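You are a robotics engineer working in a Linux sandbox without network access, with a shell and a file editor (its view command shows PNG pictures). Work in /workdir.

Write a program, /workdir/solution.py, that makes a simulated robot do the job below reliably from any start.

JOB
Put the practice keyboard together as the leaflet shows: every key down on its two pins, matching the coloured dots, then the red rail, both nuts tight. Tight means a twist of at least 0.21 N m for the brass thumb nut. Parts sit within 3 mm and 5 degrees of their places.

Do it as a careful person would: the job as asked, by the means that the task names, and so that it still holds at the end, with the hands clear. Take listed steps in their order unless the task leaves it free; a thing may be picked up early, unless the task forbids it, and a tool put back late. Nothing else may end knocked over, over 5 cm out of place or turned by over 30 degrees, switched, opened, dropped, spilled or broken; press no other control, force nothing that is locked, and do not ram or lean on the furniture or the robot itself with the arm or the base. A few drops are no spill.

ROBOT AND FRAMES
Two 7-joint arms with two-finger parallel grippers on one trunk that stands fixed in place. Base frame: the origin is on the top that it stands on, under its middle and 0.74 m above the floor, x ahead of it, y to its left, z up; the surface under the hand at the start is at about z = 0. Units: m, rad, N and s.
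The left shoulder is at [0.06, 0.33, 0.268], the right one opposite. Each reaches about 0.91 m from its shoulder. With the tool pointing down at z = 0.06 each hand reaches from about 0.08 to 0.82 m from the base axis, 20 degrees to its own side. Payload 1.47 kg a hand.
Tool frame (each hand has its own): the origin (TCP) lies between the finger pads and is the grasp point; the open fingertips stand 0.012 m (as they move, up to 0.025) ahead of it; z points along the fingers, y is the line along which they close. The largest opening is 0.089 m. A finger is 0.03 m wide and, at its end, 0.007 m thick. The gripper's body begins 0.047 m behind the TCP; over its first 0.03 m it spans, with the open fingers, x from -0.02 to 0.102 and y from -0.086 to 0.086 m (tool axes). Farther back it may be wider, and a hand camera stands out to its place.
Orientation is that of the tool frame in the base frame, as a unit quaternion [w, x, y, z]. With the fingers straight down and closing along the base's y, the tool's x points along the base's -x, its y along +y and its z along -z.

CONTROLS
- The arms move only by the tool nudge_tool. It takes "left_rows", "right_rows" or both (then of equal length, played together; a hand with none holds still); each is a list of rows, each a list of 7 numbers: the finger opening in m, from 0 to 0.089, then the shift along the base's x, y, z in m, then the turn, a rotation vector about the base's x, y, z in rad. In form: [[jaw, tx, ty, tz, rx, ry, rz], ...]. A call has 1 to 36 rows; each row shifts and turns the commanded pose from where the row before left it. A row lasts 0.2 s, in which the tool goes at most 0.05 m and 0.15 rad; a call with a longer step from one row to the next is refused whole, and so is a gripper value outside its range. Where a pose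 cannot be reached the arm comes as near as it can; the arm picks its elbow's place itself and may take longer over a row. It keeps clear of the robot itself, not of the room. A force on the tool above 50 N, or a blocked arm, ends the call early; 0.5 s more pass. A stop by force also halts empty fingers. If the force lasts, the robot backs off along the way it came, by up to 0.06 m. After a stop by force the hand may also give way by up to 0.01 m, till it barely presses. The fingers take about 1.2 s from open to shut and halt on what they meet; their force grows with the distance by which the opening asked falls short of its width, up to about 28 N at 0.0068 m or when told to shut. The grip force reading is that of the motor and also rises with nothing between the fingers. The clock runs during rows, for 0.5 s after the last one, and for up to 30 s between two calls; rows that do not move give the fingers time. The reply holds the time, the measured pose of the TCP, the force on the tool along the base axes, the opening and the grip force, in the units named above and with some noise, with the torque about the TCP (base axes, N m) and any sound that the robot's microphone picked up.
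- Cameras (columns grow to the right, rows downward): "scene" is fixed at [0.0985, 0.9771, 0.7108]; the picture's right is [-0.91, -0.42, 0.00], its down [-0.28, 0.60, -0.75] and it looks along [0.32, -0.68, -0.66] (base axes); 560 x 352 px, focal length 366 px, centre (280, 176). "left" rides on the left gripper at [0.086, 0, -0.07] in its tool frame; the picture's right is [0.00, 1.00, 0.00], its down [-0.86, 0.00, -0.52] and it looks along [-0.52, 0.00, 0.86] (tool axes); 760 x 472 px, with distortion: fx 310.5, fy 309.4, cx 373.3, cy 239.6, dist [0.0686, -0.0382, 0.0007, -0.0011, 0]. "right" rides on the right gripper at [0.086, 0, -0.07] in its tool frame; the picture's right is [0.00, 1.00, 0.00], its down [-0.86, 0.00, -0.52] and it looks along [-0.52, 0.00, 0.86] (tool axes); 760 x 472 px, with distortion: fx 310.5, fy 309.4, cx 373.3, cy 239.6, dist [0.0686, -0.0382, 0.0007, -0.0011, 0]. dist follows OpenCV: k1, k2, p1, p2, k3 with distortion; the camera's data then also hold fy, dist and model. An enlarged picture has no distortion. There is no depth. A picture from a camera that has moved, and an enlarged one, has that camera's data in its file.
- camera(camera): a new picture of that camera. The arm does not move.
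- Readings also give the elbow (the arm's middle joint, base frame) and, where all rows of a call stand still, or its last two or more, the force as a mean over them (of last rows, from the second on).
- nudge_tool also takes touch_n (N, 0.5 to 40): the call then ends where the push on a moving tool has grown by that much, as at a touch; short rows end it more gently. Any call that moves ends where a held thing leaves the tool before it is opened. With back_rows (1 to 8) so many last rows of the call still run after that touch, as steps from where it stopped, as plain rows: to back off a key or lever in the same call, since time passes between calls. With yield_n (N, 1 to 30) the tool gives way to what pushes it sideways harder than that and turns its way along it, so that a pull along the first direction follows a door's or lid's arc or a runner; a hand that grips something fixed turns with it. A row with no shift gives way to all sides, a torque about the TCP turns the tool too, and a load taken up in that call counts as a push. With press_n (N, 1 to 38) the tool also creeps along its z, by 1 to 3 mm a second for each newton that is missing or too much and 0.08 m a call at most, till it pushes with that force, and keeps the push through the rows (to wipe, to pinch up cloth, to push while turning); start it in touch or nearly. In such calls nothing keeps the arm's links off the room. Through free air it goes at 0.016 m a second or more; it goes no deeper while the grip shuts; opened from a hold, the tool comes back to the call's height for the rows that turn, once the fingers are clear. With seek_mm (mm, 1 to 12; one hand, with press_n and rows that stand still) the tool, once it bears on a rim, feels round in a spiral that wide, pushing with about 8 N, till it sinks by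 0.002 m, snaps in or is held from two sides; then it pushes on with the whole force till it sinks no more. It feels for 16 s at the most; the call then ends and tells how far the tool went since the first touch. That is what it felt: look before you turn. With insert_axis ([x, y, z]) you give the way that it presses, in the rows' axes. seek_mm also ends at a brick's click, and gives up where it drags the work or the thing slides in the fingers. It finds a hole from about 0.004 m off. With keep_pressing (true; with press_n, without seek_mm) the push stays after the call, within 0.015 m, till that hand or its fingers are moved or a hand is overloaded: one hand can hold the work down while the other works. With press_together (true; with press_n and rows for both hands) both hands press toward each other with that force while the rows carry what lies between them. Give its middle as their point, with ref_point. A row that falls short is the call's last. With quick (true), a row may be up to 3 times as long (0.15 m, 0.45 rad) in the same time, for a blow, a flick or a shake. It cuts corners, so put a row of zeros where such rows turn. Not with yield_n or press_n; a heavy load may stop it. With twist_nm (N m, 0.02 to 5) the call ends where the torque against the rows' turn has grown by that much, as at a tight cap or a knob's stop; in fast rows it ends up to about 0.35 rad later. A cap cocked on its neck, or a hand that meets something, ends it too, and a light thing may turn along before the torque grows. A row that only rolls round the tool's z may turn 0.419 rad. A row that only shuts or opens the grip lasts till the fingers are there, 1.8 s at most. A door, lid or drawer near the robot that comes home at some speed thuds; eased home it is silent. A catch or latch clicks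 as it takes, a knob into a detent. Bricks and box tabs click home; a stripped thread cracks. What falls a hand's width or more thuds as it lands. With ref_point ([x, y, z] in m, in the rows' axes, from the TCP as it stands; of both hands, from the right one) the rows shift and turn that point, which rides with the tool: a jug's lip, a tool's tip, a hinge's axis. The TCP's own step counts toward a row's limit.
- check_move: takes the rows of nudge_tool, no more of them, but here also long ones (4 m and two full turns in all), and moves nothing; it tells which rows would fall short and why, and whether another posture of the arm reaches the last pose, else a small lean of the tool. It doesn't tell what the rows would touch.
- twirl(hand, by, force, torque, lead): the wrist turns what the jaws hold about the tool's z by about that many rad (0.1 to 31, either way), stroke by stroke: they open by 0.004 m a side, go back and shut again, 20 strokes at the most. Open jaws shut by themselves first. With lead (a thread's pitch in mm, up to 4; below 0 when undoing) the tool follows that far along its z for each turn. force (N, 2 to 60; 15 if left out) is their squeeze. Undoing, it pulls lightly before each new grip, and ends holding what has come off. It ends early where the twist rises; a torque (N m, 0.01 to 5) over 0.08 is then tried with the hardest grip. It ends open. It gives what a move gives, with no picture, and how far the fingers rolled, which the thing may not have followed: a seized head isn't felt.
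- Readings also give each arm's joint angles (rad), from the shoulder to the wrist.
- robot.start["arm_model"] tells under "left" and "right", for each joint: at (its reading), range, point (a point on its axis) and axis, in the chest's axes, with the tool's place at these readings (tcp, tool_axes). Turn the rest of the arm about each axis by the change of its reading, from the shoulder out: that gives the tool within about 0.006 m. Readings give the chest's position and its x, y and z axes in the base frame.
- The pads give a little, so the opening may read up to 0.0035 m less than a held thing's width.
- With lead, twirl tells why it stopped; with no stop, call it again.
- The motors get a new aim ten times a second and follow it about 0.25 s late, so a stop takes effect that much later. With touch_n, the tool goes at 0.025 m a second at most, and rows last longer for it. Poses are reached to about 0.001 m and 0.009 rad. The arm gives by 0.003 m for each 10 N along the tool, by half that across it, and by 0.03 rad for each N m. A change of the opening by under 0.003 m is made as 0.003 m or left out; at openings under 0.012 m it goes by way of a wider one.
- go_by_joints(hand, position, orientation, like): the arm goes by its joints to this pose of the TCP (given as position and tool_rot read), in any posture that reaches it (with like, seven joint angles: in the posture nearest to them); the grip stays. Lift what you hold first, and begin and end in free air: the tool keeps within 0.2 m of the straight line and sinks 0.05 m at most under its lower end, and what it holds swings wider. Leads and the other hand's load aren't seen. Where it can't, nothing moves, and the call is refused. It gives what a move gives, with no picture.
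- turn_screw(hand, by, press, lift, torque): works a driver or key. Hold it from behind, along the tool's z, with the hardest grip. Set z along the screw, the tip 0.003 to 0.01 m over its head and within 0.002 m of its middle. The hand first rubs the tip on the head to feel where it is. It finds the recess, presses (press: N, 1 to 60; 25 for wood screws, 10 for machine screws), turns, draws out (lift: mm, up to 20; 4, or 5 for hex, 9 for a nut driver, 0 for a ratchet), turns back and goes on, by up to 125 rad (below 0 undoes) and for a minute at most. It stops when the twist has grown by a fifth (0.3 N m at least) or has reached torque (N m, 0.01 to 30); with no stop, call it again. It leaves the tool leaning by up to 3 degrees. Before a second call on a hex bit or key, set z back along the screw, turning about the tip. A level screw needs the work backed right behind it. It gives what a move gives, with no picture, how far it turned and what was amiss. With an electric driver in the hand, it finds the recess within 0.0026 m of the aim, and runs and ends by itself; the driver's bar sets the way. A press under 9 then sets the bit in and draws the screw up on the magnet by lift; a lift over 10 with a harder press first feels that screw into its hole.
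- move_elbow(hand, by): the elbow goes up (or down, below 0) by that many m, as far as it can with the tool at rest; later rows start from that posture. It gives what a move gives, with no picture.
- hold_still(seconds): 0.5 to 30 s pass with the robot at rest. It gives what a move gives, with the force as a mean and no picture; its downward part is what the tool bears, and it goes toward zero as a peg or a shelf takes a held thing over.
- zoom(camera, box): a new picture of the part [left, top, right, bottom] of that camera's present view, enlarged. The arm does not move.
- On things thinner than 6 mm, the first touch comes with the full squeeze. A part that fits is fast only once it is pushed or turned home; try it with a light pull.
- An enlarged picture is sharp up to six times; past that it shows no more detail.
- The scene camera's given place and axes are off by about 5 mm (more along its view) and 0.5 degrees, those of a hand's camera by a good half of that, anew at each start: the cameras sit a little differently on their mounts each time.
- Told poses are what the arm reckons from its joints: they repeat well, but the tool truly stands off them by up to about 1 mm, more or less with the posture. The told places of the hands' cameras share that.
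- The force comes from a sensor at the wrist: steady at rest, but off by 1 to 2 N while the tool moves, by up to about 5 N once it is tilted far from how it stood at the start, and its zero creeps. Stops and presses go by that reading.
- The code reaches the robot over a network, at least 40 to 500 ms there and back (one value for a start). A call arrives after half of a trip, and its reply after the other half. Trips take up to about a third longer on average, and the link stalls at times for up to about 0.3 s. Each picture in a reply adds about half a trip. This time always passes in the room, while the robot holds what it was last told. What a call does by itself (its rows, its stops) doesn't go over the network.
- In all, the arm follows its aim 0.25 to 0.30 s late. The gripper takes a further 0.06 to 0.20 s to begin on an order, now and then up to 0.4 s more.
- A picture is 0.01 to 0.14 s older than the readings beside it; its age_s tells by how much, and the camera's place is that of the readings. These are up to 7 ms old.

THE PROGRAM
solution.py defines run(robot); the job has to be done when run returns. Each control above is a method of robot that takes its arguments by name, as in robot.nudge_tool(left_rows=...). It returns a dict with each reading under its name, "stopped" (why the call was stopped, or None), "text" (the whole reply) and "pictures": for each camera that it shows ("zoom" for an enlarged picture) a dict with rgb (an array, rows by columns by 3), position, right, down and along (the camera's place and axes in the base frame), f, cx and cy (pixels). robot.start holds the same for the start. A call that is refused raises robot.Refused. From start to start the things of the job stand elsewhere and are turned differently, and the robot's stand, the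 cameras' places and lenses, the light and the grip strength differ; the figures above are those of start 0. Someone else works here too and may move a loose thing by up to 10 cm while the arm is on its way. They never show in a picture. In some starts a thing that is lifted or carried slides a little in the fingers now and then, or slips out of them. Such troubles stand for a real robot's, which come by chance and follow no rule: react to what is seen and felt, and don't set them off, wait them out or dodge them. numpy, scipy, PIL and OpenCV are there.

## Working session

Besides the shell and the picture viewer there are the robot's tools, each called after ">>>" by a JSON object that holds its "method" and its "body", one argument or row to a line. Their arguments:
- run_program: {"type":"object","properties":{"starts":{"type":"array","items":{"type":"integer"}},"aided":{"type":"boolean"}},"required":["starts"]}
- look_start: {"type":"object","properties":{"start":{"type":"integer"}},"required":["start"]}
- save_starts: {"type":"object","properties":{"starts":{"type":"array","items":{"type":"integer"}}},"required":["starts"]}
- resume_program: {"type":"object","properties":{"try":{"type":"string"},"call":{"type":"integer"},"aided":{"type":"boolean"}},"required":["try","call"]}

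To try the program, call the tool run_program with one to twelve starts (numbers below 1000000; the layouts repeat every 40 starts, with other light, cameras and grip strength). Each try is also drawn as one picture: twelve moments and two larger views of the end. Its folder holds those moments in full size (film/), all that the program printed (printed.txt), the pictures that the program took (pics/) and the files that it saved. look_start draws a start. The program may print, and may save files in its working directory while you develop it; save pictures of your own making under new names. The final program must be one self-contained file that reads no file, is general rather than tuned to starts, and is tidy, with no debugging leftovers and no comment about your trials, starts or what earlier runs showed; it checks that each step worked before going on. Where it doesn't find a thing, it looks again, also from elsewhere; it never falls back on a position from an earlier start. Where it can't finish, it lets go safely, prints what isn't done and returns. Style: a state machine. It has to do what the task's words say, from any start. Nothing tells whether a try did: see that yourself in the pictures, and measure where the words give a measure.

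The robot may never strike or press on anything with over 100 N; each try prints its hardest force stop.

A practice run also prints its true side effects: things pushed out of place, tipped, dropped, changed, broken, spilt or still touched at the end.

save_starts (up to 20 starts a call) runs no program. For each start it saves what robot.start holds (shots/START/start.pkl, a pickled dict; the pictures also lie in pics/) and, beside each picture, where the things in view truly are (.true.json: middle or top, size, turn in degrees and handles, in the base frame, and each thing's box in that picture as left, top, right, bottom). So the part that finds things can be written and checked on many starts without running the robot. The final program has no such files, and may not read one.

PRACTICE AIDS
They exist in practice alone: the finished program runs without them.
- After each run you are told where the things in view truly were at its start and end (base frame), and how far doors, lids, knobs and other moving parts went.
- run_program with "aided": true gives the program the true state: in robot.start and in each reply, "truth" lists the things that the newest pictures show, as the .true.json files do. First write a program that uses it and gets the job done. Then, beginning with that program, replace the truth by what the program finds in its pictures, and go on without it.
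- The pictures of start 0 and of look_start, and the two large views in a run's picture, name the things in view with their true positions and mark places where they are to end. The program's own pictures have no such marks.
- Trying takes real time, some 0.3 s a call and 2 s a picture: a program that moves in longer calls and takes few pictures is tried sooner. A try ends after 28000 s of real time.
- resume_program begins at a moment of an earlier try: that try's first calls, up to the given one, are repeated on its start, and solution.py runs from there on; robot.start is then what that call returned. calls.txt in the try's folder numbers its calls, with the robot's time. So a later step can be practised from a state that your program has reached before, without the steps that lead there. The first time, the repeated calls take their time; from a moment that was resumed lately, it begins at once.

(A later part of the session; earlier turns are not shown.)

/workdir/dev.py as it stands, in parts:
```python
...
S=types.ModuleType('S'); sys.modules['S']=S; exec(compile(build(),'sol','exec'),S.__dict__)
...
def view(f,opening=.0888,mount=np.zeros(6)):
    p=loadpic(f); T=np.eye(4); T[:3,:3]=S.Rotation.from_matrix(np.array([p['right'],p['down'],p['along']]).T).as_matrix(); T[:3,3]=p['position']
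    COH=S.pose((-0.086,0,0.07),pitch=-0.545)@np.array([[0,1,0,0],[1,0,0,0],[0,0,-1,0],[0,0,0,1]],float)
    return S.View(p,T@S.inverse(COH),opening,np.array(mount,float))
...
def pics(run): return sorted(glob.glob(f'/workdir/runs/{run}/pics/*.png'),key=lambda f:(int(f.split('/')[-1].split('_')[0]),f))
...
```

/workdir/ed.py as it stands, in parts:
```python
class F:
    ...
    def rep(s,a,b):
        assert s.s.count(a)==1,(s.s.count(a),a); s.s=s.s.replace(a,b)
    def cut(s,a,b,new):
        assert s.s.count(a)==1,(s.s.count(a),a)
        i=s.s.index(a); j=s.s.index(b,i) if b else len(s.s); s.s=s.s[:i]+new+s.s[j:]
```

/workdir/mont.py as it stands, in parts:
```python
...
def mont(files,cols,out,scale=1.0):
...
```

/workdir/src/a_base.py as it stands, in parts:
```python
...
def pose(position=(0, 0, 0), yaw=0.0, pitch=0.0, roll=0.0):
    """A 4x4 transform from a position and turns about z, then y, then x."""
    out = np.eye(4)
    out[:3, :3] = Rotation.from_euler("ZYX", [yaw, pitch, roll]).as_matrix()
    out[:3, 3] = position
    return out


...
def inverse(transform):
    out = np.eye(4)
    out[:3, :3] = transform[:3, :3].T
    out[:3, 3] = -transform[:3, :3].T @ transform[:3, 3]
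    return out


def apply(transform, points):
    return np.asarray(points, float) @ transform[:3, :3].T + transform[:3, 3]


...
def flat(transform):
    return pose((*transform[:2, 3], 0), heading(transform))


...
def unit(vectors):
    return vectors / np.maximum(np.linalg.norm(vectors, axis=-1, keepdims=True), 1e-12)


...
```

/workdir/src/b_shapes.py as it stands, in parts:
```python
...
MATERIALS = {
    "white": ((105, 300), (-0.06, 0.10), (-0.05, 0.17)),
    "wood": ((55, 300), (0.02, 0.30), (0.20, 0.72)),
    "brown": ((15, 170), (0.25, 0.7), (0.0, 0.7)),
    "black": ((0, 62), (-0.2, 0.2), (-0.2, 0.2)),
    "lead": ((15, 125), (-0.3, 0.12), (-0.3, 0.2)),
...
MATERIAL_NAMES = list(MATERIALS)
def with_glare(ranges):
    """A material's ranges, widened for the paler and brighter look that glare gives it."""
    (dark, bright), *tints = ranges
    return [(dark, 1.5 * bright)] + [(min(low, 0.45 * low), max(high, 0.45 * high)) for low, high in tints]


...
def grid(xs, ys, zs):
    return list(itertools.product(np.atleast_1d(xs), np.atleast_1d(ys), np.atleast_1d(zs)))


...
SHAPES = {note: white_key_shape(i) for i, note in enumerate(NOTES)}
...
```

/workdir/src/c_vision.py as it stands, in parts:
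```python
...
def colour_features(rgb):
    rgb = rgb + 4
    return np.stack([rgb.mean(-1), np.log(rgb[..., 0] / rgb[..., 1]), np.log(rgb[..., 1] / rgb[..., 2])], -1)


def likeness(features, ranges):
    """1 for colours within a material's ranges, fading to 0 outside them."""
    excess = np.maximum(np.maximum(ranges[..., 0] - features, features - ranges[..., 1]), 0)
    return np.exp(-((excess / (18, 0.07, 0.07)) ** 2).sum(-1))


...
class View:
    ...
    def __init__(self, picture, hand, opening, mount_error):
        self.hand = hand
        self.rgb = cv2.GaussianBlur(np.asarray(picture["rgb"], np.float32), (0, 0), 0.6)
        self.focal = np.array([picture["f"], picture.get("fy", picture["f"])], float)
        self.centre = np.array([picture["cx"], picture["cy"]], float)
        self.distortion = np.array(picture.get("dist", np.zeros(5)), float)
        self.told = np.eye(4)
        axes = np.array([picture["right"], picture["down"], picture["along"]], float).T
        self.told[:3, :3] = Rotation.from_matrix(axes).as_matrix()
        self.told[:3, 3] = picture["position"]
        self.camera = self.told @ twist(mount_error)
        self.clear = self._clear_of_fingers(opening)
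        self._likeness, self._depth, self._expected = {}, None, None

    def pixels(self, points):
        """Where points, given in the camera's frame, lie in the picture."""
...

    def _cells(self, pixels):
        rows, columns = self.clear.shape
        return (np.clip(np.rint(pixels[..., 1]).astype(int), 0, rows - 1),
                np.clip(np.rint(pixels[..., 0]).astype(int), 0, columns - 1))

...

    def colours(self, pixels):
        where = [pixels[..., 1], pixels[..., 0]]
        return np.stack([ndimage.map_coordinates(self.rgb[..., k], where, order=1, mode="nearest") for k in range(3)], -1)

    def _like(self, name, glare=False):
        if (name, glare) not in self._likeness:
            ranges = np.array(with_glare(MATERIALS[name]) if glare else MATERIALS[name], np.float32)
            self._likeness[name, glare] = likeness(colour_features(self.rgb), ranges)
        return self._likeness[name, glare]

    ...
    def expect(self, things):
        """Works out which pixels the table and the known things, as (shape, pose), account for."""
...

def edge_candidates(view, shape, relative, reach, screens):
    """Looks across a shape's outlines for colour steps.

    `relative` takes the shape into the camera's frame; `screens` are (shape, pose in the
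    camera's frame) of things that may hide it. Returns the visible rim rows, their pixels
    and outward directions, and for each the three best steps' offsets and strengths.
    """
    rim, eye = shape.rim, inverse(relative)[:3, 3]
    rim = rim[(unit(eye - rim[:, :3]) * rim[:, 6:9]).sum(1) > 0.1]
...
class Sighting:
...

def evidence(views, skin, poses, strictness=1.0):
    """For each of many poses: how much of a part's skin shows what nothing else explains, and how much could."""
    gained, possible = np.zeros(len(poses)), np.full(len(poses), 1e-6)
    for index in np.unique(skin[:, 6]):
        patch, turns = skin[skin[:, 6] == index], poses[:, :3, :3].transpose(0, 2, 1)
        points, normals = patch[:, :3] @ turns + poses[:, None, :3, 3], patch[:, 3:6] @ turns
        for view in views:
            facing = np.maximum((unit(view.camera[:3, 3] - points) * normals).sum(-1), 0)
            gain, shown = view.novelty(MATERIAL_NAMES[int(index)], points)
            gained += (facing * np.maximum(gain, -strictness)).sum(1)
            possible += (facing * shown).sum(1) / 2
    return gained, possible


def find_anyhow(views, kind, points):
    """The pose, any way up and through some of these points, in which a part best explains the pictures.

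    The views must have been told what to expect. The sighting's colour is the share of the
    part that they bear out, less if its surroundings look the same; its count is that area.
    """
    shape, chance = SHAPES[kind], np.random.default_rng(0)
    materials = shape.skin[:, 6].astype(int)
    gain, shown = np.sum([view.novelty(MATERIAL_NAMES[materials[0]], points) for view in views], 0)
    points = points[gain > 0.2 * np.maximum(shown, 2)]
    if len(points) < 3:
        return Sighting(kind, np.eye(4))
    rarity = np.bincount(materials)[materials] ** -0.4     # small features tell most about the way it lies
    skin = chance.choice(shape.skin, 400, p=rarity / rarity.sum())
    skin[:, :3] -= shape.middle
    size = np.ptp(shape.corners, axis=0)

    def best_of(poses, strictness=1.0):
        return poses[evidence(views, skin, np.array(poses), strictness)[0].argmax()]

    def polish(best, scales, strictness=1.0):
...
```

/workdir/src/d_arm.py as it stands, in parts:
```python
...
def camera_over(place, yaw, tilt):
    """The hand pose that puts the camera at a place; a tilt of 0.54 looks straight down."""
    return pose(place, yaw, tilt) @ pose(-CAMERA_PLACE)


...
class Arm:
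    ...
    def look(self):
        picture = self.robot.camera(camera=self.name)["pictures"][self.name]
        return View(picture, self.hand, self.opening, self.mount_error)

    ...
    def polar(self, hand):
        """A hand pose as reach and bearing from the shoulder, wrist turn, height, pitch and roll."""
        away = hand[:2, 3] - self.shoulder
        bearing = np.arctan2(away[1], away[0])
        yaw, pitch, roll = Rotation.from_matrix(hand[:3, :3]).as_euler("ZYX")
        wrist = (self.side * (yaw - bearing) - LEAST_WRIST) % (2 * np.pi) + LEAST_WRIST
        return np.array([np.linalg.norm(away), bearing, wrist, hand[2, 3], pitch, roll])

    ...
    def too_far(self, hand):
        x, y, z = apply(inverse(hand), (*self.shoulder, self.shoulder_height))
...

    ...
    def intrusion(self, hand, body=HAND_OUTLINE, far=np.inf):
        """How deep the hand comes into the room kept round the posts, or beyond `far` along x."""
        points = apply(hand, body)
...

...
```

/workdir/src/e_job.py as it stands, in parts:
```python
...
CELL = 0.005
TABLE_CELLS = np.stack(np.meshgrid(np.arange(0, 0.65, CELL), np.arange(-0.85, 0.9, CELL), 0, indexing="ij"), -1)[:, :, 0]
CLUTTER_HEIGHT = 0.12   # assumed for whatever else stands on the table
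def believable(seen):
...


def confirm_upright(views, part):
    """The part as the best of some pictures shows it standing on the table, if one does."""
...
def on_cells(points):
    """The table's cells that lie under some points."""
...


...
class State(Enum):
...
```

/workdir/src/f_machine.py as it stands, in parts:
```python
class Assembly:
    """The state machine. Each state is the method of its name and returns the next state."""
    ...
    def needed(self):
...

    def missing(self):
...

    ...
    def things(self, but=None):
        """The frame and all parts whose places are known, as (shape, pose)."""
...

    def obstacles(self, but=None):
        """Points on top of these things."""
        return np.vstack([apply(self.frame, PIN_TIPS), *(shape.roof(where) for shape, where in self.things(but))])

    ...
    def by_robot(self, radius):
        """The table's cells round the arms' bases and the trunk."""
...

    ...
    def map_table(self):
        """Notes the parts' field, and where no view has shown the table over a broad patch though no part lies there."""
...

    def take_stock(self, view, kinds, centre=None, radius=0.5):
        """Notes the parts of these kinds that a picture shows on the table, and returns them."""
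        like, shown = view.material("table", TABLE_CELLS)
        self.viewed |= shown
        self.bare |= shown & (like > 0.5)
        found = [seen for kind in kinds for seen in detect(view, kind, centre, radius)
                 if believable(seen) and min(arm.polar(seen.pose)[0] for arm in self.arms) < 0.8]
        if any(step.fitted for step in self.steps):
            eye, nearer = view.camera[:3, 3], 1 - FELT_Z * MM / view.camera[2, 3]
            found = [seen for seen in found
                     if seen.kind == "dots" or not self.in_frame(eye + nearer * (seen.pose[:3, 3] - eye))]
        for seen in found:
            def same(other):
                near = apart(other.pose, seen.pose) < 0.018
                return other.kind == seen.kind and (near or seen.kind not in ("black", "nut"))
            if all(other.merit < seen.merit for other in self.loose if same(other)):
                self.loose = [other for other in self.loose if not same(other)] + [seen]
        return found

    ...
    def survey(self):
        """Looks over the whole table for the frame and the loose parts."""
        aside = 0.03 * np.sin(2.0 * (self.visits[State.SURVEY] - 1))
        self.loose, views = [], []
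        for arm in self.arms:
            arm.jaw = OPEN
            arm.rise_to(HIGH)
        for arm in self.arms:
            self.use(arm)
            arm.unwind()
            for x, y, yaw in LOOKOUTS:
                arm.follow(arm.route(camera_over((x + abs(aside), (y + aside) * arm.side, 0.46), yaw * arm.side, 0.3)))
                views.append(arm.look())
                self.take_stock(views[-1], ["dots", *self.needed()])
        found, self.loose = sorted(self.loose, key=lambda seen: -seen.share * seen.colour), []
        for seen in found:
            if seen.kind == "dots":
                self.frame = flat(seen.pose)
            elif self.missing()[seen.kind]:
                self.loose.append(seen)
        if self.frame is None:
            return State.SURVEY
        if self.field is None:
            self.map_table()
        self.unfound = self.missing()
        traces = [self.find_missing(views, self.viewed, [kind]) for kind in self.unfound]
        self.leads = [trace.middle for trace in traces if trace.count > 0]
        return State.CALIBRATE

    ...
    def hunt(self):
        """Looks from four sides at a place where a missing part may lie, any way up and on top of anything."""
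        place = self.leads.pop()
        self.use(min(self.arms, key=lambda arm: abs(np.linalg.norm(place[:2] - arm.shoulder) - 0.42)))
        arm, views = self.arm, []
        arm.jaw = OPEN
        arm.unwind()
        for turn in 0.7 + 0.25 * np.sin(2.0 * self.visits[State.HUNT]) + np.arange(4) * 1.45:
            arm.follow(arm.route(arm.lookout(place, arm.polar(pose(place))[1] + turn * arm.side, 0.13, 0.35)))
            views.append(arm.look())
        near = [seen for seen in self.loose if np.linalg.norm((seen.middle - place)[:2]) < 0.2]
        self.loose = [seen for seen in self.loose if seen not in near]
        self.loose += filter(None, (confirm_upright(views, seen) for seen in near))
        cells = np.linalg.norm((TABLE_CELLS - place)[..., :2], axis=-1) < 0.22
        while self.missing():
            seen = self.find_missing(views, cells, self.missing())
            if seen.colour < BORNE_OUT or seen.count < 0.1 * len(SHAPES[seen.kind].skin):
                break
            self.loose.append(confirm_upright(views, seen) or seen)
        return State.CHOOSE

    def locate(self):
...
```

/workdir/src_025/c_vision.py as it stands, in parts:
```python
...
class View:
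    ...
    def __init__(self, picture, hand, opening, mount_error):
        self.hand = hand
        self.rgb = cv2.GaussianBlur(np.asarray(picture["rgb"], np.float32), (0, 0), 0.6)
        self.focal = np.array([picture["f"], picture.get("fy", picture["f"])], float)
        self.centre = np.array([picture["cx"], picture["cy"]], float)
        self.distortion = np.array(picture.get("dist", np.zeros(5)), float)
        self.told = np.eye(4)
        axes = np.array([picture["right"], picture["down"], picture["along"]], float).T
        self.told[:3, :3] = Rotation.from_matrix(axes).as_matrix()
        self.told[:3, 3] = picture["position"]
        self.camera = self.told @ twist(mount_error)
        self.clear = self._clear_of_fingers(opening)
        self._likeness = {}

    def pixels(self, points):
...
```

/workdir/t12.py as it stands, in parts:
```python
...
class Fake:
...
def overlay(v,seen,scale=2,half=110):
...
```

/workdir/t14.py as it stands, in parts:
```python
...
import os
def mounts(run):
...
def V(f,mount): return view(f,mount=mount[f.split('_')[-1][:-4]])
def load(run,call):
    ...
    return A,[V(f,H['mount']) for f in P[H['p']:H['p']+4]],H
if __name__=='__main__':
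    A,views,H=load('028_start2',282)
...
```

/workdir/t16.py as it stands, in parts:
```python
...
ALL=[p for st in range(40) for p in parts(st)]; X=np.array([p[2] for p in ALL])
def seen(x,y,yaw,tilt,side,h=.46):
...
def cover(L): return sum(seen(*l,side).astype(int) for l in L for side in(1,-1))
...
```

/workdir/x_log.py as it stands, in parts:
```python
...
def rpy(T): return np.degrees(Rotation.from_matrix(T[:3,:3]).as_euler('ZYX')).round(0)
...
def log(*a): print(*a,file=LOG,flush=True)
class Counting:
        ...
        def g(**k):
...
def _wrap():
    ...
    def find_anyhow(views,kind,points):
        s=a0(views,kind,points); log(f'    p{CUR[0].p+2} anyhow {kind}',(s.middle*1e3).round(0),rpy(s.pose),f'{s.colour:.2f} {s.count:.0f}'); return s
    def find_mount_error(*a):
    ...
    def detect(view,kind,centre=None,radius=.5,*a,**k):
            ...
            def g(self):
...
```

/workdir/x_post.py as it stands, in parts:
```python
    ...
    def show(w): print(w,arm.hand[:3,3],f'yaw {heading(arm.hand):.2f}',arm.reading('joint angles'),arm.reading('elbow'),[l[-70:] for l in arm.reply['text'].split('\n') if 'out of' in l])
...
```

```bash
cd /workdir && cat > t17.py <<'EOF'
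import t16
from t16 import *
rng=np.random.default_rng(0)
X0=t16.X.copy(); c=X0.mean(1,keepdims=True); Xs=[X0]
for k in range(2):
    a=rng.normal(0,.25,len(X0)); R=np.array([S.pose(yaw=b)[:3,:3] for b in a]); Y=np.einsum('nij,npj->npi',R,X0-c)+c+np.c_[rng.normal(0,.04,(len(X0),2)),np.zeros(len(X0))][:,None]
    Y=Y[np.min([np.hypot(Y[...,0]-px,Y[...,1]-py).min(1) for px,py in((.06,.33),(.06,-.33),(0,0))],0)>.085]; Xs.append(Y)
t16.X=np.concatenate(Xs)[:,::2]; W=np.r_[np.full(len(X0),2.),np.ones(len(t16.X)-len(X0))]
A=S.Assembly(Fake(pickle.load(open('shots/0/start.pkl','rb')))); arm=A.arms[0]
C=[]
for x,y,yaw,tilt in itertools.product(np.arange(0.02,.5,.08),np.arange(0,.8,.09),np.arange(-.6,5,.52),(.3,.1)):
    hand=S.camera_over((x,y,.46),yaw,tilt); r,b,w=arm.polar(hand)[:3]
    if r<.25 or r>.5 or w<-.1 or w>3.4 or arm.intrusion(hand,far=.56)>0 or arm.too_far(hand) or abs(b)>1.7: continue
    C.append(((x,y,yaw,tilt),seen(x,y,yaw,tilt,1).astype(int)+seen(x,y,yaw,tilt,-1),w))
print(len(C))
def cost(c): return (W*np.array([5,1,.2,0])[np.minimum(c,3)]).sum()
for N in (4,5,6):
    sel=[]
    for it in range(4*N):
        if len(sel)==N: sel.pop(0)
        base=sum((s[1] for s in sel),np.zeros(len(W),int)); sel.append(min(C,key=lambda s:cost(base+s[1])+6*s[2]))
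    c=sum(s[1] for s in sel); print(N,[tuple(np.round(s[0],2).tolist())+(round(s[2],1),) for s in sel],np.bincount(np.minimum(c,3)),np.bincount(np.minimum(c[:len(X0)],3)),[(ALL[i][:2]) for i in np.where(c[:len(X0)]==0)[0]])
EOF
time python3 t17.py
```

```text
377
4 [(0.18, 0.09, -0.6, 0.3, np.float64(0.4)), (0.26, 0.27, -0.08, 0.3, np.float64(0.2)), (0.34, 0.45, 1.48, 0.3, np.float64(0.9)), (0.26, 0.45, 0.44, 0.3, np.float64(-0.1))] [   2   17  221 1526] [  0   6  65 527] []
5 [(0.18, 0.09, -0.6, 0.1, np.float64(0.4)), (0.26, 0.27, -0.08, 0.3, np.float64(0.2)), (0.42, 0.36, 2.52, 0.1, np.float64(2.3)), (0.26, 0.27, 0.44, 0.3, np.float64(0.6)), (0.18, 0.54, 0.96, 0.1, np.float64(-0.1))] [   0    7   80 1679] [  0   2  28 568] []
6 [(0.18, 0.09, -0.6, 0.3, np.float64(0.4)), (0.26, 0.27, -0.08, 0.3, np.float64(0.2)), (0.26, 0.45, 1.48, 0.1, np.float64(0.7)), (0.26, 0.45, 0.44, 0.3, np.float64(-0.1)), (0.18, 0.54, 0.96, 0.3, np.float64(-0.1)), (0.18, 0.0, -0.6, 0.3, np.float64(0.5))] [   0    3   33 1730] [  0   0   9 589] []
real	0m7.430s
user	0m7.577s
sys	0m0.052s
```

```bash
cd /workdir && cat > t18.py <<'EOF'
import t16
from t16 import *
A=S.Assembly(Fake(pickle.load(open('shots/0/start.pkl','rb')))); arm=A.arms[0]
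for L in ([(0.18,0.09,-0.5),(0.42,0.13,0),(0.27,0.28,0),(0.26,0.47,.65),(.33,.5,1.5)],[(0.18,0.07,-0.6),(0.42,0.13,0),(0.26,0.29,0),(0.24,0.5,.8),(.36,.5,1.5)],[(0.18,0.07,-0.6),(0.42,0.13,0),(0.25,0.29,0),(0.36,0.47,1.4),(.2,.55,1.1)]):
    print([arm.polar(S.camera_over((x,y,.46),yaw,.3))[:3].round(2) for x,y,yaw in L])
    c=cover([(*l,.3) for l in L]); print(np.bincount(c),[(st,n,p[3].round(2)[:2].tolist(),int(k)) for (st,n,p),k in zip(ALL,c) if k<2])
EOF
python3 t18.py
```

```text
[array([ 0.32, -1.  ,  0.5 ]), array([ 0.47, -0.44,  0.44]), array([ 0.28, -0.18,  0.18]), array([0.31, 0.62, 0.03]), array([0.36, 0.7 , 0.8 ])]
[  0   6  45 112 170 236  29] [(0, 'black key', [0.19, -0.21], 1), (4, 'white top c key', [0.17, 0.36], 1), (21, 'white f key', [0.19, -0.18], 1), (25, 'white g key', [0.1, 0.12], 1), (36, 'white b key', [0.32, 0.86], 1), (36, 'black key', [0.38, 0.79], 1)]
[array([ 0.34, -1.05,  0.45]), array([ 0.47, -0.44,  0.44]), array([ 0.26, -0.15,  0.15]), array([0.31, 0.77, 0.03]), array([0.38, 0.65, 0.85])]
[  1   6  73 135 125 220  25  13] [(3, 'brass thumb nut', [0.06, 0.22], 1), (17, 'white f key', [0.45, -0.57], 1), (19, 'key stop rail', [0.13, -0.19], 1), (25, 'white g key', [0.1, 0.12], 1), (28, 'white g key', [0.19, 0.35], 1), (35, 'key stop rail', [0.13, 0.16], 1), (36, 'white b key', [0.32, 0.86], 0)]
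[array([ 0.34, -1.05,  0.45]), array([ 0.47, -0.44,  0.44]), array([ 0.25, -0.16,  0.16]), array([0.37, 0.57, 0.83]), array([0.32, 1.02, 0.08])]
[  0   7  66 158 189 133  44   1] [(3, 'brass thumb nut', [0.06, 0.22], 1), (19, 'key stop rail', [0.13, -0.19], 1), (25, 'white g key', [0.1, 0.12], 1), (28, 'white g key', [0.19, 0.35], 1), (36, 'white d key', [0.39, 0.63], 1), (36, 'white b key', [0.32, 0.86], 1), (36, 'white top c key', [0.4, 0.67], 1)]
```

```bash
cd /workdir && cat > t19.py <<'EOF'
from t14 import *
from scipy import ndimage
def local(v):
    f=S.colour_features(v.rgb); g=np.stack([np.log(f[...,0]),f[...,1]+f[...,2]],-1)
    grey=(v._like('table')>.5)&v.clear; s=g[::8,::8].copy(); m=grey[::8,::8]
    s[~m]=np.median(s[m],0); s=ndimage.median_filter(s,(11,11,1))
    return g-cv2.resize(s,g.shape[1::-1])
for run in [f'025_start{k}' for k in range(12)]+['028_start0','028_start8']:
    try: P=pics(run); m=mounts(run)
    except Exception as e: continue
    out=[]
    for side in(0,1):
      Wt=[];T=[];Wd=[]
      for f in P[3+4*side:7+4*side]:
        v=V(f,m); d=local(v)
        cells=v._cells(v.pixels(S.apply(S.inverse(v.camera),S.TABLE_CELLS[20:100:2,100:240:2].reshape(-1,3)))); k=v.clear[cells]&(v._like('table')[cells]>.5); T.append(d[cells][k])
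        for kind in S.NOTES:
            for s in S.detect(v,kind)[:1]:
                if S.believable(s):
                    c=v._cells(v.pixels(S.apply(S.inverse(v.camera)@s.pose,np.array(S.grid(np.linspace(-.095,-.015,9),(-.002,.002),.022))))); Wt.append(d[c][v.clear[c]])
      Wt=np.concatenate(Wt);T=np.concatenate(T)
      out.append(f"white b {np.percentile(Wt[:,0],(5,50)).round(2)} w {np.percentile(Wt[:,1],(5,50)).round(2)} table b {np.percentile(T[:,0],(50,90)).round(2)} w {np.percentile(T[:,1],(50,90)).round(2)}")
    print(run[4:],' | '.join(out))
EOF
time python3 t19.py
```

```text
start0 white b [0.3  0.42] w [0.04 0.13] table b [-0.04  0.09] w [0.   0.11] | white b [0.43 0.5 ] w [0.11 0.13] table b [-0.01  0.11] w [0.  0.1]
start1 white b [0.28 0.42] w [0.04 0.1 ] table b [-0.07  0.08] w [0.01 0.1 ] | white b [0.47 0.53] w [0.09 0.11] table b [-0.04  0.08] w [0.01 0.09]
start2 white b [0.26 0.47] w [0.12 0.14] table b [-0.03  0.1 ] w [0.   0.13] | white b [0.33 0.46] w [0.11 0.14] table b [-0.04  0.09] w [0.01 0.14]
start3 white b [0.22 0.37] w [0.13 0.14] table b [-0.15  0.08] w [0.   0.13] | white b [0.31 0.43] w [0.11 0.12] table b [-0.06  0.11] w [0.   0.12]
start4 white b [0.38 0.55] w [0.15 0.17] table b [-0.07  0.09] w [0.   0.16] | white b [0.46 0.63] w [0.14 0.15] table b [-0.04  0.09] w [0.   0.13]
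start5 white b [0.39 0.65] w [0.14 0.15] table b [-0.04  0.1 ] w [-0.    0.14] | white b [0.27 0.42] w [0.13 0.16] table b [-0.03  0.08] w [-0.    0.16]
start6 white b [0.25 0.44] w [0.15 0.16] table b [-0.02  0.05] w [-0.    0.14] | white b [0.43 0.54] w [0.16 0.18] table b [-0.01  0.08] w [0.   0.14]
start7 white b [0.3  0.55] w [0.06 0.07] table b [-0.05  0.11] w [0.   0.08] | white b [0.21 0.39] w [0.07 0.09] table b [-0.05  0.14] w [0.01 0.11]
start8 white b [0.46 0.6 ] w [0.08 0.09] table b [-0.07  0.09] w [0.   0.08] | white b [0.39 0.49] w [0.09 0.12] table b [-0.11  0.09] w [0.01 0.12]
start9 white b [0.23 0.41] w [0.08 0.13] table b [-0.05  0.06] w [0.   0.08] | white b [0.47 0.56] w [0.12 0.14] table b [-0.04  0.11] w [0.   0.11]
start10 white b [0.3  0.41] w [0.12 0.13] table b [-0.05  0.09] w [-0.    0.13] | white b [0.27 0.46] w [0.13 0.15] table b [-0.06  0.14] w [0.   0.14]
start0 white b [0.29 0.41] w [0.03 0.13] table b [-0.04  0.1 ] w [0.   0.11] | white b [0.41 0.49] w [0.11 0.12] table b [-0.01  0.11] w [0.  0.1]
start8 white b [0.47 0.58] w [0.08 0.09] table b [-0.07  0.09] w [0.   0.08] | white b [0.39 0.48] w [0.09 0.12] table b [-0.12  0.09] w [0.01 0.12]
real	0m59.493s
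user	1m1.964s
sys	0m1.376s
```

```bash
cd /workdir && cat > t20.py <<'EOF'
import re,glob,numpy as np
rows=[]
for f in glob.glob('runs/028*/log.txt'):
    cur=None
    for l in open(f):
        m=re.match(r'(\w+) call (\d+).*\[(.*)\]',l)
        if not m: continue
        j=np.array(m[3].split(),float)
        if m[1]=='grasp': cur=[j]
        elif m[1] in('carry','lower','release','inspect','tighten') and cur is not None: cur.append(j)
        elif cur is not None:
            if len(cur)>3: cur.append(j); c=np.array(cur); rows.append((c[0,2],c[0,0],c[0,1],c[:,0].max(),c[:,0].min(),np.abs(c[:,2]).max()))
            cur=None
np.set_printoptions(linewidth=200,suppress=True); print(np.array(sorted(rows)).T)
EOF
python3 t20.py
```

```text
[[-1.5 -1.5 -1.4 -1.4 -1.3 -1.2 -1.2 -1.1 -1.  -1.  -1.  -0.9 -0.9 -0.8 -0.4 -0.4 -0.4 -0.4 -0.3 -0.3 -0.3 -0.2 -0.2 -0.2 -0.2 -0.1 -0.1 -0.1 -0.1 -0.  -0.   0.1  0.1  0.1  0.1  0.1  0.6  0.6  0.6
   1. ]
 [ 1.8  2.1  1.8  2.   1.8  1.3  2.   0.9  0.9  1.2  1.6  1.1  2.   0.5 -0.1  0.6  0.6  1.1  0.2  0.3  0.5  0.2  0.5  0.6  1.3  0.2  0.5  0.5  1.4  0.4  0.5  0.7  0.7  0.7  0.8  0.9 -1.2  0.6  0.8
  -1.2]
 [-0.8 -0.2 -0.4 -1.1 -0.4 -0.6 -1.5 -0.8 -0.4 -0.4  0.6 -0.6 -0.2 -0.2 -0.  -0.2 -0.1  0.4 -0.1 -0.2 -0.4 -0.1 -0.   0.   0.2 -0.  -0.3 -0.1 -1.1  0.2 -0.3  0.3  0.3  0.4  0.9 -1.  -0.4 -0.1 -0.1
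  -0.2]
 [ 1.9  2.6  3.1  3.1  2.4  2.7  2.9  2.8  1.4  1.6  1.7  1.6  2.3  1.4  2.6  0.8  0.8  1.2  1.8  0.6  0.7  2.8  0.8  1.   1.3  0.8  0.7  0.8  2.2  0.8  0.7  0.7  0.7  0.8  0.9  0.9  1.   0.7  1.
   0.4]
 [ 1.2  1.2  1.8  2.   1.8  1.3  1.9  0.9  0.9  0.7  1.3  1.1  1.1  0.2 -0.1  0.6  0.6  0.9  0.2  0.1  0.5  0.2  0.5  0.6  1.1  0.2  0.5  0.5  1.1  0.4  0.5  0.4  0.4  0.4  0.4  0.7 -1.2  0.1  0.3
  -1.2]
 [ 1.8  2.1  2.1  1.7  2.1  1.9  1.8  2.1  1.6  1.5  1.1  1.2  2.   0.8  2.1  0.4  0.4  0.5  1.9  0.4  0.3  2.1  0.2  0.2  0.6  0.1  0.1  0.2  1.8  0.2  0.2  0.1  0.1  0.1  0.1  0.4  0.6  0.6  0.6
   1. ]]
```

```bash
cd /workdir && cp -r src src_028 && cat ed.py && python3 - <<'EOF'
from ed import F
with F('src/c_vision.py') as f:
    f.rep('''        self._likeness, self._depth, self._expected = {}, None, None
''','''        self._likeness = {}
''')
    f.cut('    def _cells(self, pixels):','    def colours(self','''    def cells(self, pixels):
        rows, columns = self.clear.shape
        return (np.clip(np.rint(pixels[..., 1]).astype(int), 0, rows - 1),
                np.clip(np.rint(pixels[..., 0]).astype(int), 0, columns - 1))

    def shows(self, pixels):
        return self.clear[self.cells(pixels)]

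''')
    f.cut('    def _like(self, name','def edge_candidates','''    def like(self, name, glare=False):
        """Each pixel's likeness to a material."""
        if (name, glare) not in self._likeness:
            ranges = np.array(with_glare(MATERIALS[name]) if glare else MATERIALS[name], np.float32)
            self._likeness[name, glare] = likeness(colour_features(self.rgb), ranges)
        return self._likeness[name, glare]

    def material(self, name, points, glare=False):
        """For points in the base frame: their likeness to a material, and whether they are in view."""
        cells = self.cells(self.pixels(apply(inverse(self.camera), points)))
        return self.like(name, glare)[cells], self.clear[cells]

    def shows_table(self, points):
        """For points on the table: whether the picture shows its bare top there, and whether they are in view."""
        cells, brightness = self.cells(self.pixels(apply(inverse(self.camera), points))), self.rgb.mean(-1)
        grey = (self.like("table")[cells] > 0.5) & self.clear[cells]
        return grey & (brightness[cells] < 1.3 * np.median(np.r_[brightness[cells][grey], 255])), self.clear[cells]


class Remainder:
    """What a picture shows beyond the known scenery, which is given as rows of a point and a material."""

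    def __init__(self, view, scenery):
        self.view = view
        points = apply(inverse(view.camera), scenery[:, :3])
        far_first = np.argsort(-points[:, 2])
        coarse = tuple(index // 4 for index in view.cells(view.pixels(points[far_first])))
        drawn = np.full((*np.array(view.clear.shape) // 4 + 1, 2), (9, MATERIAL_NAMES.index("any")), np.float32)
        drawn[coarse] = np.c_[points[:, 2], scenery[:, 3]][far_first]
        depth, material = drawn[tuple(np.indices(view.clear.shape) // 4)].transpose(2, 0, 1)
        self.depth = ndimage.maximum_filter(depth, 5)

        # White and black are told from the grey table by how they stand out from it.
        brightness, grey = view.rgb.mean(-1), view.like("table")
        table = ((material == MATERIAL_NAMES.index("table")) & (grey > 0.5) & view.clear)[::8, ::8]
        level = np.where(table, brightness[::8, ::8], np.median(np.r_[brightness[::8, ::8][table], 255]))
        contrast = brightness / cv2.resize(ndimage.median_filter(level, 11), brightness.shape[::-1])
        light, dark = np.clip((contrast - 1.12) / 0.16, 0, 1), np.clip((0.62 - contrast) / 0.14, 0, 1)
        self.likeness = {"table": grey * (1 - light) * (1 - dark), "white": view.like("white", True) * light,
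                         "black": np.maximum(view.like("black"), grey * dark)}
        self.explained = np.full(material.shape, 0.5)
        for index in np.unique(material):
            there = ndimage.maximum_filter(material == index, 3)
            self.explained = np.maximum(self.explained, self.like(int(index)) * there)

    def like(self, index):
        name = MATERIAL_NAMES[index]
        if name not in self.likeness:
            self.likeness[name] = np.maximum(self.view.like(name), 0.7 * self.view.like(name, True))
        return self.likeness[name]

    def gain(self, index, points):
        """For points: how much better a material suits their pixels than the scenery does, and whether they show."""
        points = apply(inverse(self.view.camera), points)
        cells = self.view.cells(self.view.pixels(points))
        shown = self.view.clear[cells] & (points[..., 2] < self.depth[cells] + 0.008)
        return (self.like(index)[cells] - self.explained[cells]) * shown, shown


''')
    f.cut('def evidence(','    rarity = ','''def evidence(remainders, skin, poses, strictness=1.0):
    """For each of many poses: how much of a part's skin shows what nothing else explains, and how much could."""
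    gained, possible = np.zeros(len(poses)), np.full(len(poses), 1e-6)
    for index in np.unique(skin[:, 6]):
        patch, turns = skin[skin[:, 6] == index], poses[:, :3, :3].transpose(0, 2, 1)
        points, normals = patch[:, :3] @ turns + poses[:, None, :3, 3], patch[:, 3:6] @ turns
        for remainder in remainders:
            facing = np.maximum((unit(remainder.view.camera[:3, 3] - points) * normals).sum(-1), 0)
            gain, shown = remainder.gain(int(index), points)
            gained += (facing * np.maximum(gain, -strictness)).sum(1)
            possible += (facing * shown).sum(1) / 2
    return gained, possible


def find_anyhow(remainders, kind, points):
    """The pose, any way up and through some of these points, in which a part best explains some remainders.

    The sighting's colour is the share of the part that the pictures bear out, less if its
    surroundings look the same; its count is that area.
    """
    shape, chance = SHAPES[kind], np.random.default_rng(0)
    materials = shape.skin[:, 6].astype(int)
    main = np.flatnonzero(np.bincount(materials) > 0.08 * len(materials))
    gain, shown = np.sum([np.max([each.gain(index, points) for index in main], 0) for each in remainders], 0)
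    points = points[gain > 0.2 * np.maximum(shown, 2)]
    if len(points) < 3:
        return Sighting(kind, np.eye(4))
''')
    f.s=f.s.replace('evidence(views,','evidence(remainders,')
with F('src/f_machine.py') as f:
    f.rep('''        like, shown = view.material("table", TABLE_CELLS)
        self.viewed |= shown
        self.bare |= shown & (like > 0.5)
''','''        bare, shown = view.shows_table(TABLE_CELLS)
        self.viewed |= shown
        self.bare |= bare
''')
    f.rep('''    def obstacles(self''','''    def scenery(self):
        """These things, the table and what else stands there, as rows of a point and a material."""
        other = self.foreign | self.by_robot(0.065)
        columns = (TABLE_CELLS[other][:, None] + grid(0, 0, np.arange(0, CLUTTER_HEIGHT, 0.01))).reshape(-1, 3)
        pieces = [(TABLE_CELLS[~other], MATERIAL_NAMES.index("table")), (columns, MATERIAL_NAMES.index("any"))]
        pieces += [(apply(where, shape.skin[:, :3]), shape.skin[:, 6]) for shape, where in self.things()]
        return np.vstack([np.c_[points, np.broadcast_to(material, len(points))] for points, material in pieces])

    def obstacles(self''')
    f.rep('''        for view in views:
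            view.expect(self.things())
        cells = cells & ~self.by_robot(0.07) & (ndimage.distance_transform_edt(~self.foreign) * CELL > 0.02)
''','''        scenery = self.scenery()
        remainders = [Remainder(view, scenery) for view in views]
        cells = cells & ~self.by_robot(0.07) & ~self.foreign
''')
    f.rep('find_anyhow(views,','find_anyhow(remainders,')
EOF
python3 -c "
from dev import *
for k in ('A','top C','black','rail','nut'):
    m=S.SHAPES[k].skin[:,6].astype(int); b=np.bincount(m)/len(m); print(k,{S.MATERIAL_NAMES[i]:round(x,3) for i,x in enumerate(b) if x})
"; cat t13.py
```

```text
class F:
    def __init__(s,p): s.p='/workdir/'+p; s.s=open(s.p).read()
    def __enter__(s): return s
    def __exit__(s,t,*a):
        if t is None: open(s.p,'w').write(s.s)
    def rep(s,a,b):
        assert s.s.count(a)==1,(s.s.count(a),a); s.s=s.s.replace(a,b)
    def cut(s,a,b,new):
        assert s.s.count(a)==1,(s.s.count(a),a)
        i=s.s.index(a); j=s.s.index(b,i) if b else len(s.s); s.s=s.s[:i]+new+s.s[j:]
A {'white': np.float64(0.133), 'wood': np.float64(0.851), 'black': np.float64(0.003), 'lead': np.float64(0.005), 'blue': np.float64(0.008)}
top C {'white': np.float64(0.143), 'wood': np.float64(0.844), 'black': np.float64(0.003), 'lead': np.float64(0.004), 'pink': np.float64(0.006)}
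black {'wood': np.float64(0.8), 'black': np.float64(0.194), 'lead': np.float64(0.006)}
rail {'rail': np.float64(1.0)}
nut {'brass': np.float64(1.0)}
from t12 import *
ims=[]
for st in (0,1,2,3,4,5,6,7,8,9,10,17):
    run=f'025_start{st}'; P=pics(run)
    A=S.Assembly(Fake(pickle.load(open(f'shots/{st}/start.pkl','rb'))))
    V=[view(f) for f in P[3:11]]
    for v in V: A.take_stock(v,['dots',*A.needed()])
    A.frame=S.flat([s for s in A.loose if s.kind=='dots'][0].pose); A.loose=[s for s in A.loose if s.kind!='dots']
    A.map_table()
    im=np.zeros((*A.bare.shape,3),np.uint8); im[A.viewed]=(90,90,90); im[A.bare]=(200,200,200); im[A.foreign&A.viewed]=(0,0,255); im[S.on_cells(A.obstacles())]=(0,160,0)
    for v in V: v.expect(A.things())
    pts=(S.TABLE_CELLS[...,None,:]+S.grid(0,0,np.arange(.008,.11,.008)))
    g,sh=np.sum([v.novelty('brass',pts) for v in V],0); lit=(g>.2*np.maximum(sh,2)).any(-1)
    im[lit&~A.foreign]=(0,220,255)
    ims.append(np.pad(im[::-1,::-1],((2,2),(2,2),(0,0))))
    print(st,A.missing(),len(A.loose),[(s.kind,s.pose[:2,3].round(2),round(s.share,2),round(s.colour,2)) for s in A.loose if s.share<.82])
mont(ims,3,'v/a.png',1.4)
```

```bash
cd /workdir && python3 - <<'EOF'
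from ed import F
with F('src/f_machine.py') as f:
    f.rep('''            views.append(arm.look())
        near = [seen for seen in self.loose if np.linalg.norm((seen.middle - place)[:2]) < 0.2]
''','''            views.append(arm.look())
        self.examine(views, place)
        return State.CHOOSE

    def examine(self, views, place):
        """Settles what lies round a place, from several pictures of it."""
        near = [seen for seen in self.loose if np.linalg.norm((seen.middle - place)[:2]) < 0.2]
''')
    f.rep('''            self.loose.append(confirm_upright(views, seen) or seen)
        return State.CHOOSE
''','''            self.loose.append(confirm_upright(views, seen) or seen)
''')
EOF
cat > t21.py <<'EOF'
from t14 import *
import sys
def foreign(run,nviews=8):
    st=int(run.split('start')[1])%40; P=pics(run); A=S.Assembly(Fake(pickle.load(open(f'shots/{st}/start.pkl','rb'))))
    for f in P[3:3+nviews]: A.take_stock(view(f),['dots',*A.needed()])
    A.frame=S.flat([s for s in A.loose if s.kind=='dots'][0].pose); A.loose=[s for s in A.loose if s.kind!='dots']; A.map_table()
    im=np.zeros((*A.bare.shape,3),np.uint8); im[A.viewed]=(90,90,90); im[A.bare]=(200,200,200); im[A.foreign&A.viewed]=(0,0,255); im[S.on_cells(A.obstacles())]=(0,160,0)
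    return A.foreign,im[::-1,::-1]
a0=S.find_anyhow; OUT=[]
def fa(r,k,p):
    s=a0(r,k,p); OUT.append(s); return s
S.find_anyhow=fa
if __name__=='__main__':
    ims=[]
    for arg in sys.argv[1:]:
        run,calls=arg.split(':'); F,im=foreign(run,8 if int(run[:3])<29 else 10); cv2.imwrite(f'v/map_{run}.png',im)
        for call in calls.split(','):
            A,views,H=load(run,int(call)); A.foreign=F; OUT.clear(); before=list(A.loose); t=time.time(); miss=dict(A.missing())
            A.examine(views,H['lead'])
            print(run[4:],call,'lead',H['lead'][:2].round(2),miss,'->',dict(A.missing()),'astray',[s.kind for s in A.loose if s.astray],f'{time.time()-t:.0f}s')
            for s in OUT: print('     ',s.kind,(s.middle*1e3).round(0),rpy(s.pose).round(0),f'{s.colour:.2f} {s.count:.0f}')
            for s in sorted(OUT,key=lambda s:-s.colour)[:1]:
                for v in sorted(views,key=lambda v:np.linalg.norm(v.pixels(S.apply(S.inverse(v.camera),s.middle))-(380,200)))[:1]:
                    o=overlay(v,s,1 if s.kind!='nut' else 4,150 if s.kind!='nut' else 37).copy(); cv2.putText(o,f'{run[9:]}:{call} {s.kind} {s.colour:.2f}',(3,14),0,.5,(0,255,255),1); ims.append(o)
    mont(ims,5,'v/a.png')
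EOF
python3 t21.py 028_start2:53,75,183,211,282,333 028_start3:116,145,219,346,502 028_start8:283,488,591,613 028_start0:777,805
```

```text
start2 53 lead [0.19 0.44] {'B': 1} -> {} astray [] 5s
      B [201. 443.  12.] [-6. -0.  4.] 0.38 996
start2 75 lead [ 0.35 -0.3 ] {'C': 1, 'B': 1} -> {'B': 1} astray [] 10s
      C [ 348. -300.   13.] [  1.  -0. -12.] 0.42 1205
      B [ 348. -289.   12.] [ 3. -0.  1.] 0.23 603
      B [-29.  17.  37.] [-35. -10. 150.] 0.00 0
start2 183 lead [0.39 0.14] {'G': 1, 'B': 1} -> {'B': 1} astray [] 10s
      G [390. 139.  11.] [1. 0. 3.] 0.25 652
      B [392. 147.  12.] [3. 0. 2.] 0.16 421
      B [677. 307.  19.] [ 46.   1. 152.] -1.15 -148
start2 211 lead [0.19 0.44] {'B': 1} -> {} astray [] 5s
      B [201. 444.  12.] [-6.  0.  6.] 0.35 897
start2 282 lead [ 0.46 -0.1 ] {'A': 1} -> {} astray ['A'] 5s
      A [ 449. -158.   57.] [-74.  19.  11.] 0.39 950
start2 333 lead [0.18 0.63] {'B': 1} -> {'A': 1} astray ['B'] 9s
      A [194. 440.  12.] [-7.  0.  1.] 0.25 566
      B [197. 446.  16.] [-5. -2.  8.] 0.25 583
      A [172. 611.  12.] [-177.    1.   98.] 0.10 39
start3 116 lead [0.33 0.01] {'E': 1} -> {'rail': 1} astray ['E'] 10s
      E [321.   7.  62.] [ 0. -6. 38.] 0.54 1508
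      rail [161.  -4.  14.] [-92.   0.  55.] 0.16 212
      rail [160.  -4.  13.] [ 88.   0. -70.] 0.26 323
start3 145 lead [ 0.31 -0.39] {'E': 1, 'black': 1} -> {'E': 1} astray [] 10s
      E [ 288. -382.   12.] [171.  -0. 179.] -0.06 -108
      black [ 306. -390.   17.] [-8.  0.  2.] 0.50 991
      E [ 318. -499.   12.] [ -0.  -0. 178.] -0.33 -594
start3 219 lead [ 0.34 -0.31] {'F': 1} -> {} astray [] 5s
      F [ 337. -299.   11.] [-1.  0. -2.] 0.22 586
start3 346 lead [ 0.39 -0.21] {'A': 1} -> {} astray [] 5s
      A [ 387. -213.   12.] [-0. -0.  4.] 0.21 539
start3 502 lead [0.37 0.02] {'A': 1} -> {} astray ['A'] 5s
      A [365.  -1.  43.] [ 2. -2.  6.] 0.29 734
start8 283 lead [0.42 0.2 ] {'B': 1} -> {} astray ['B', 'top C'] 10s
      B [403. 209.  29.] [-2.  2.  4.] 0.50 1324
      top C [386. 198.  14.] [ 9. -1. -5.] 0.39 1322
      top C [390. 199.  14.] [10. -1. -7.] 0.25 647
start8 488 lead [ 0.42 -0.05] {'black': 1} -> {} astray ['black'] 5s
      black [404. -70.  67.] [-10.  -4. 105.] 0.48 944
start8 591 lead [ 0.23 -0.08] {'rail': 1} -> {} astray ['rail'] 5s
      rail [245. -86.  35.] [-16. -14.  -0.] 0.53 1126
start8 613 lead [ 0.24 -0.09] {'rail': 1} -> {} astray ['rail'] 5s
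      rail [243. -84.  41.] [-16. -14.  53.] 0.45 889
start0 777 lead [0.5  0.19] {'nut': 1} -> {} astray ['nut'] 5s
      nut [500. 215.  10.] [150.   0.   9.] 0.37 103
start0 805 lead [0.5  0.22] {'nut': 1} -> {} astray ['nut'] 4s
      nut [500. 216.  11.] [180.   0.  12.] 0.36 146
```

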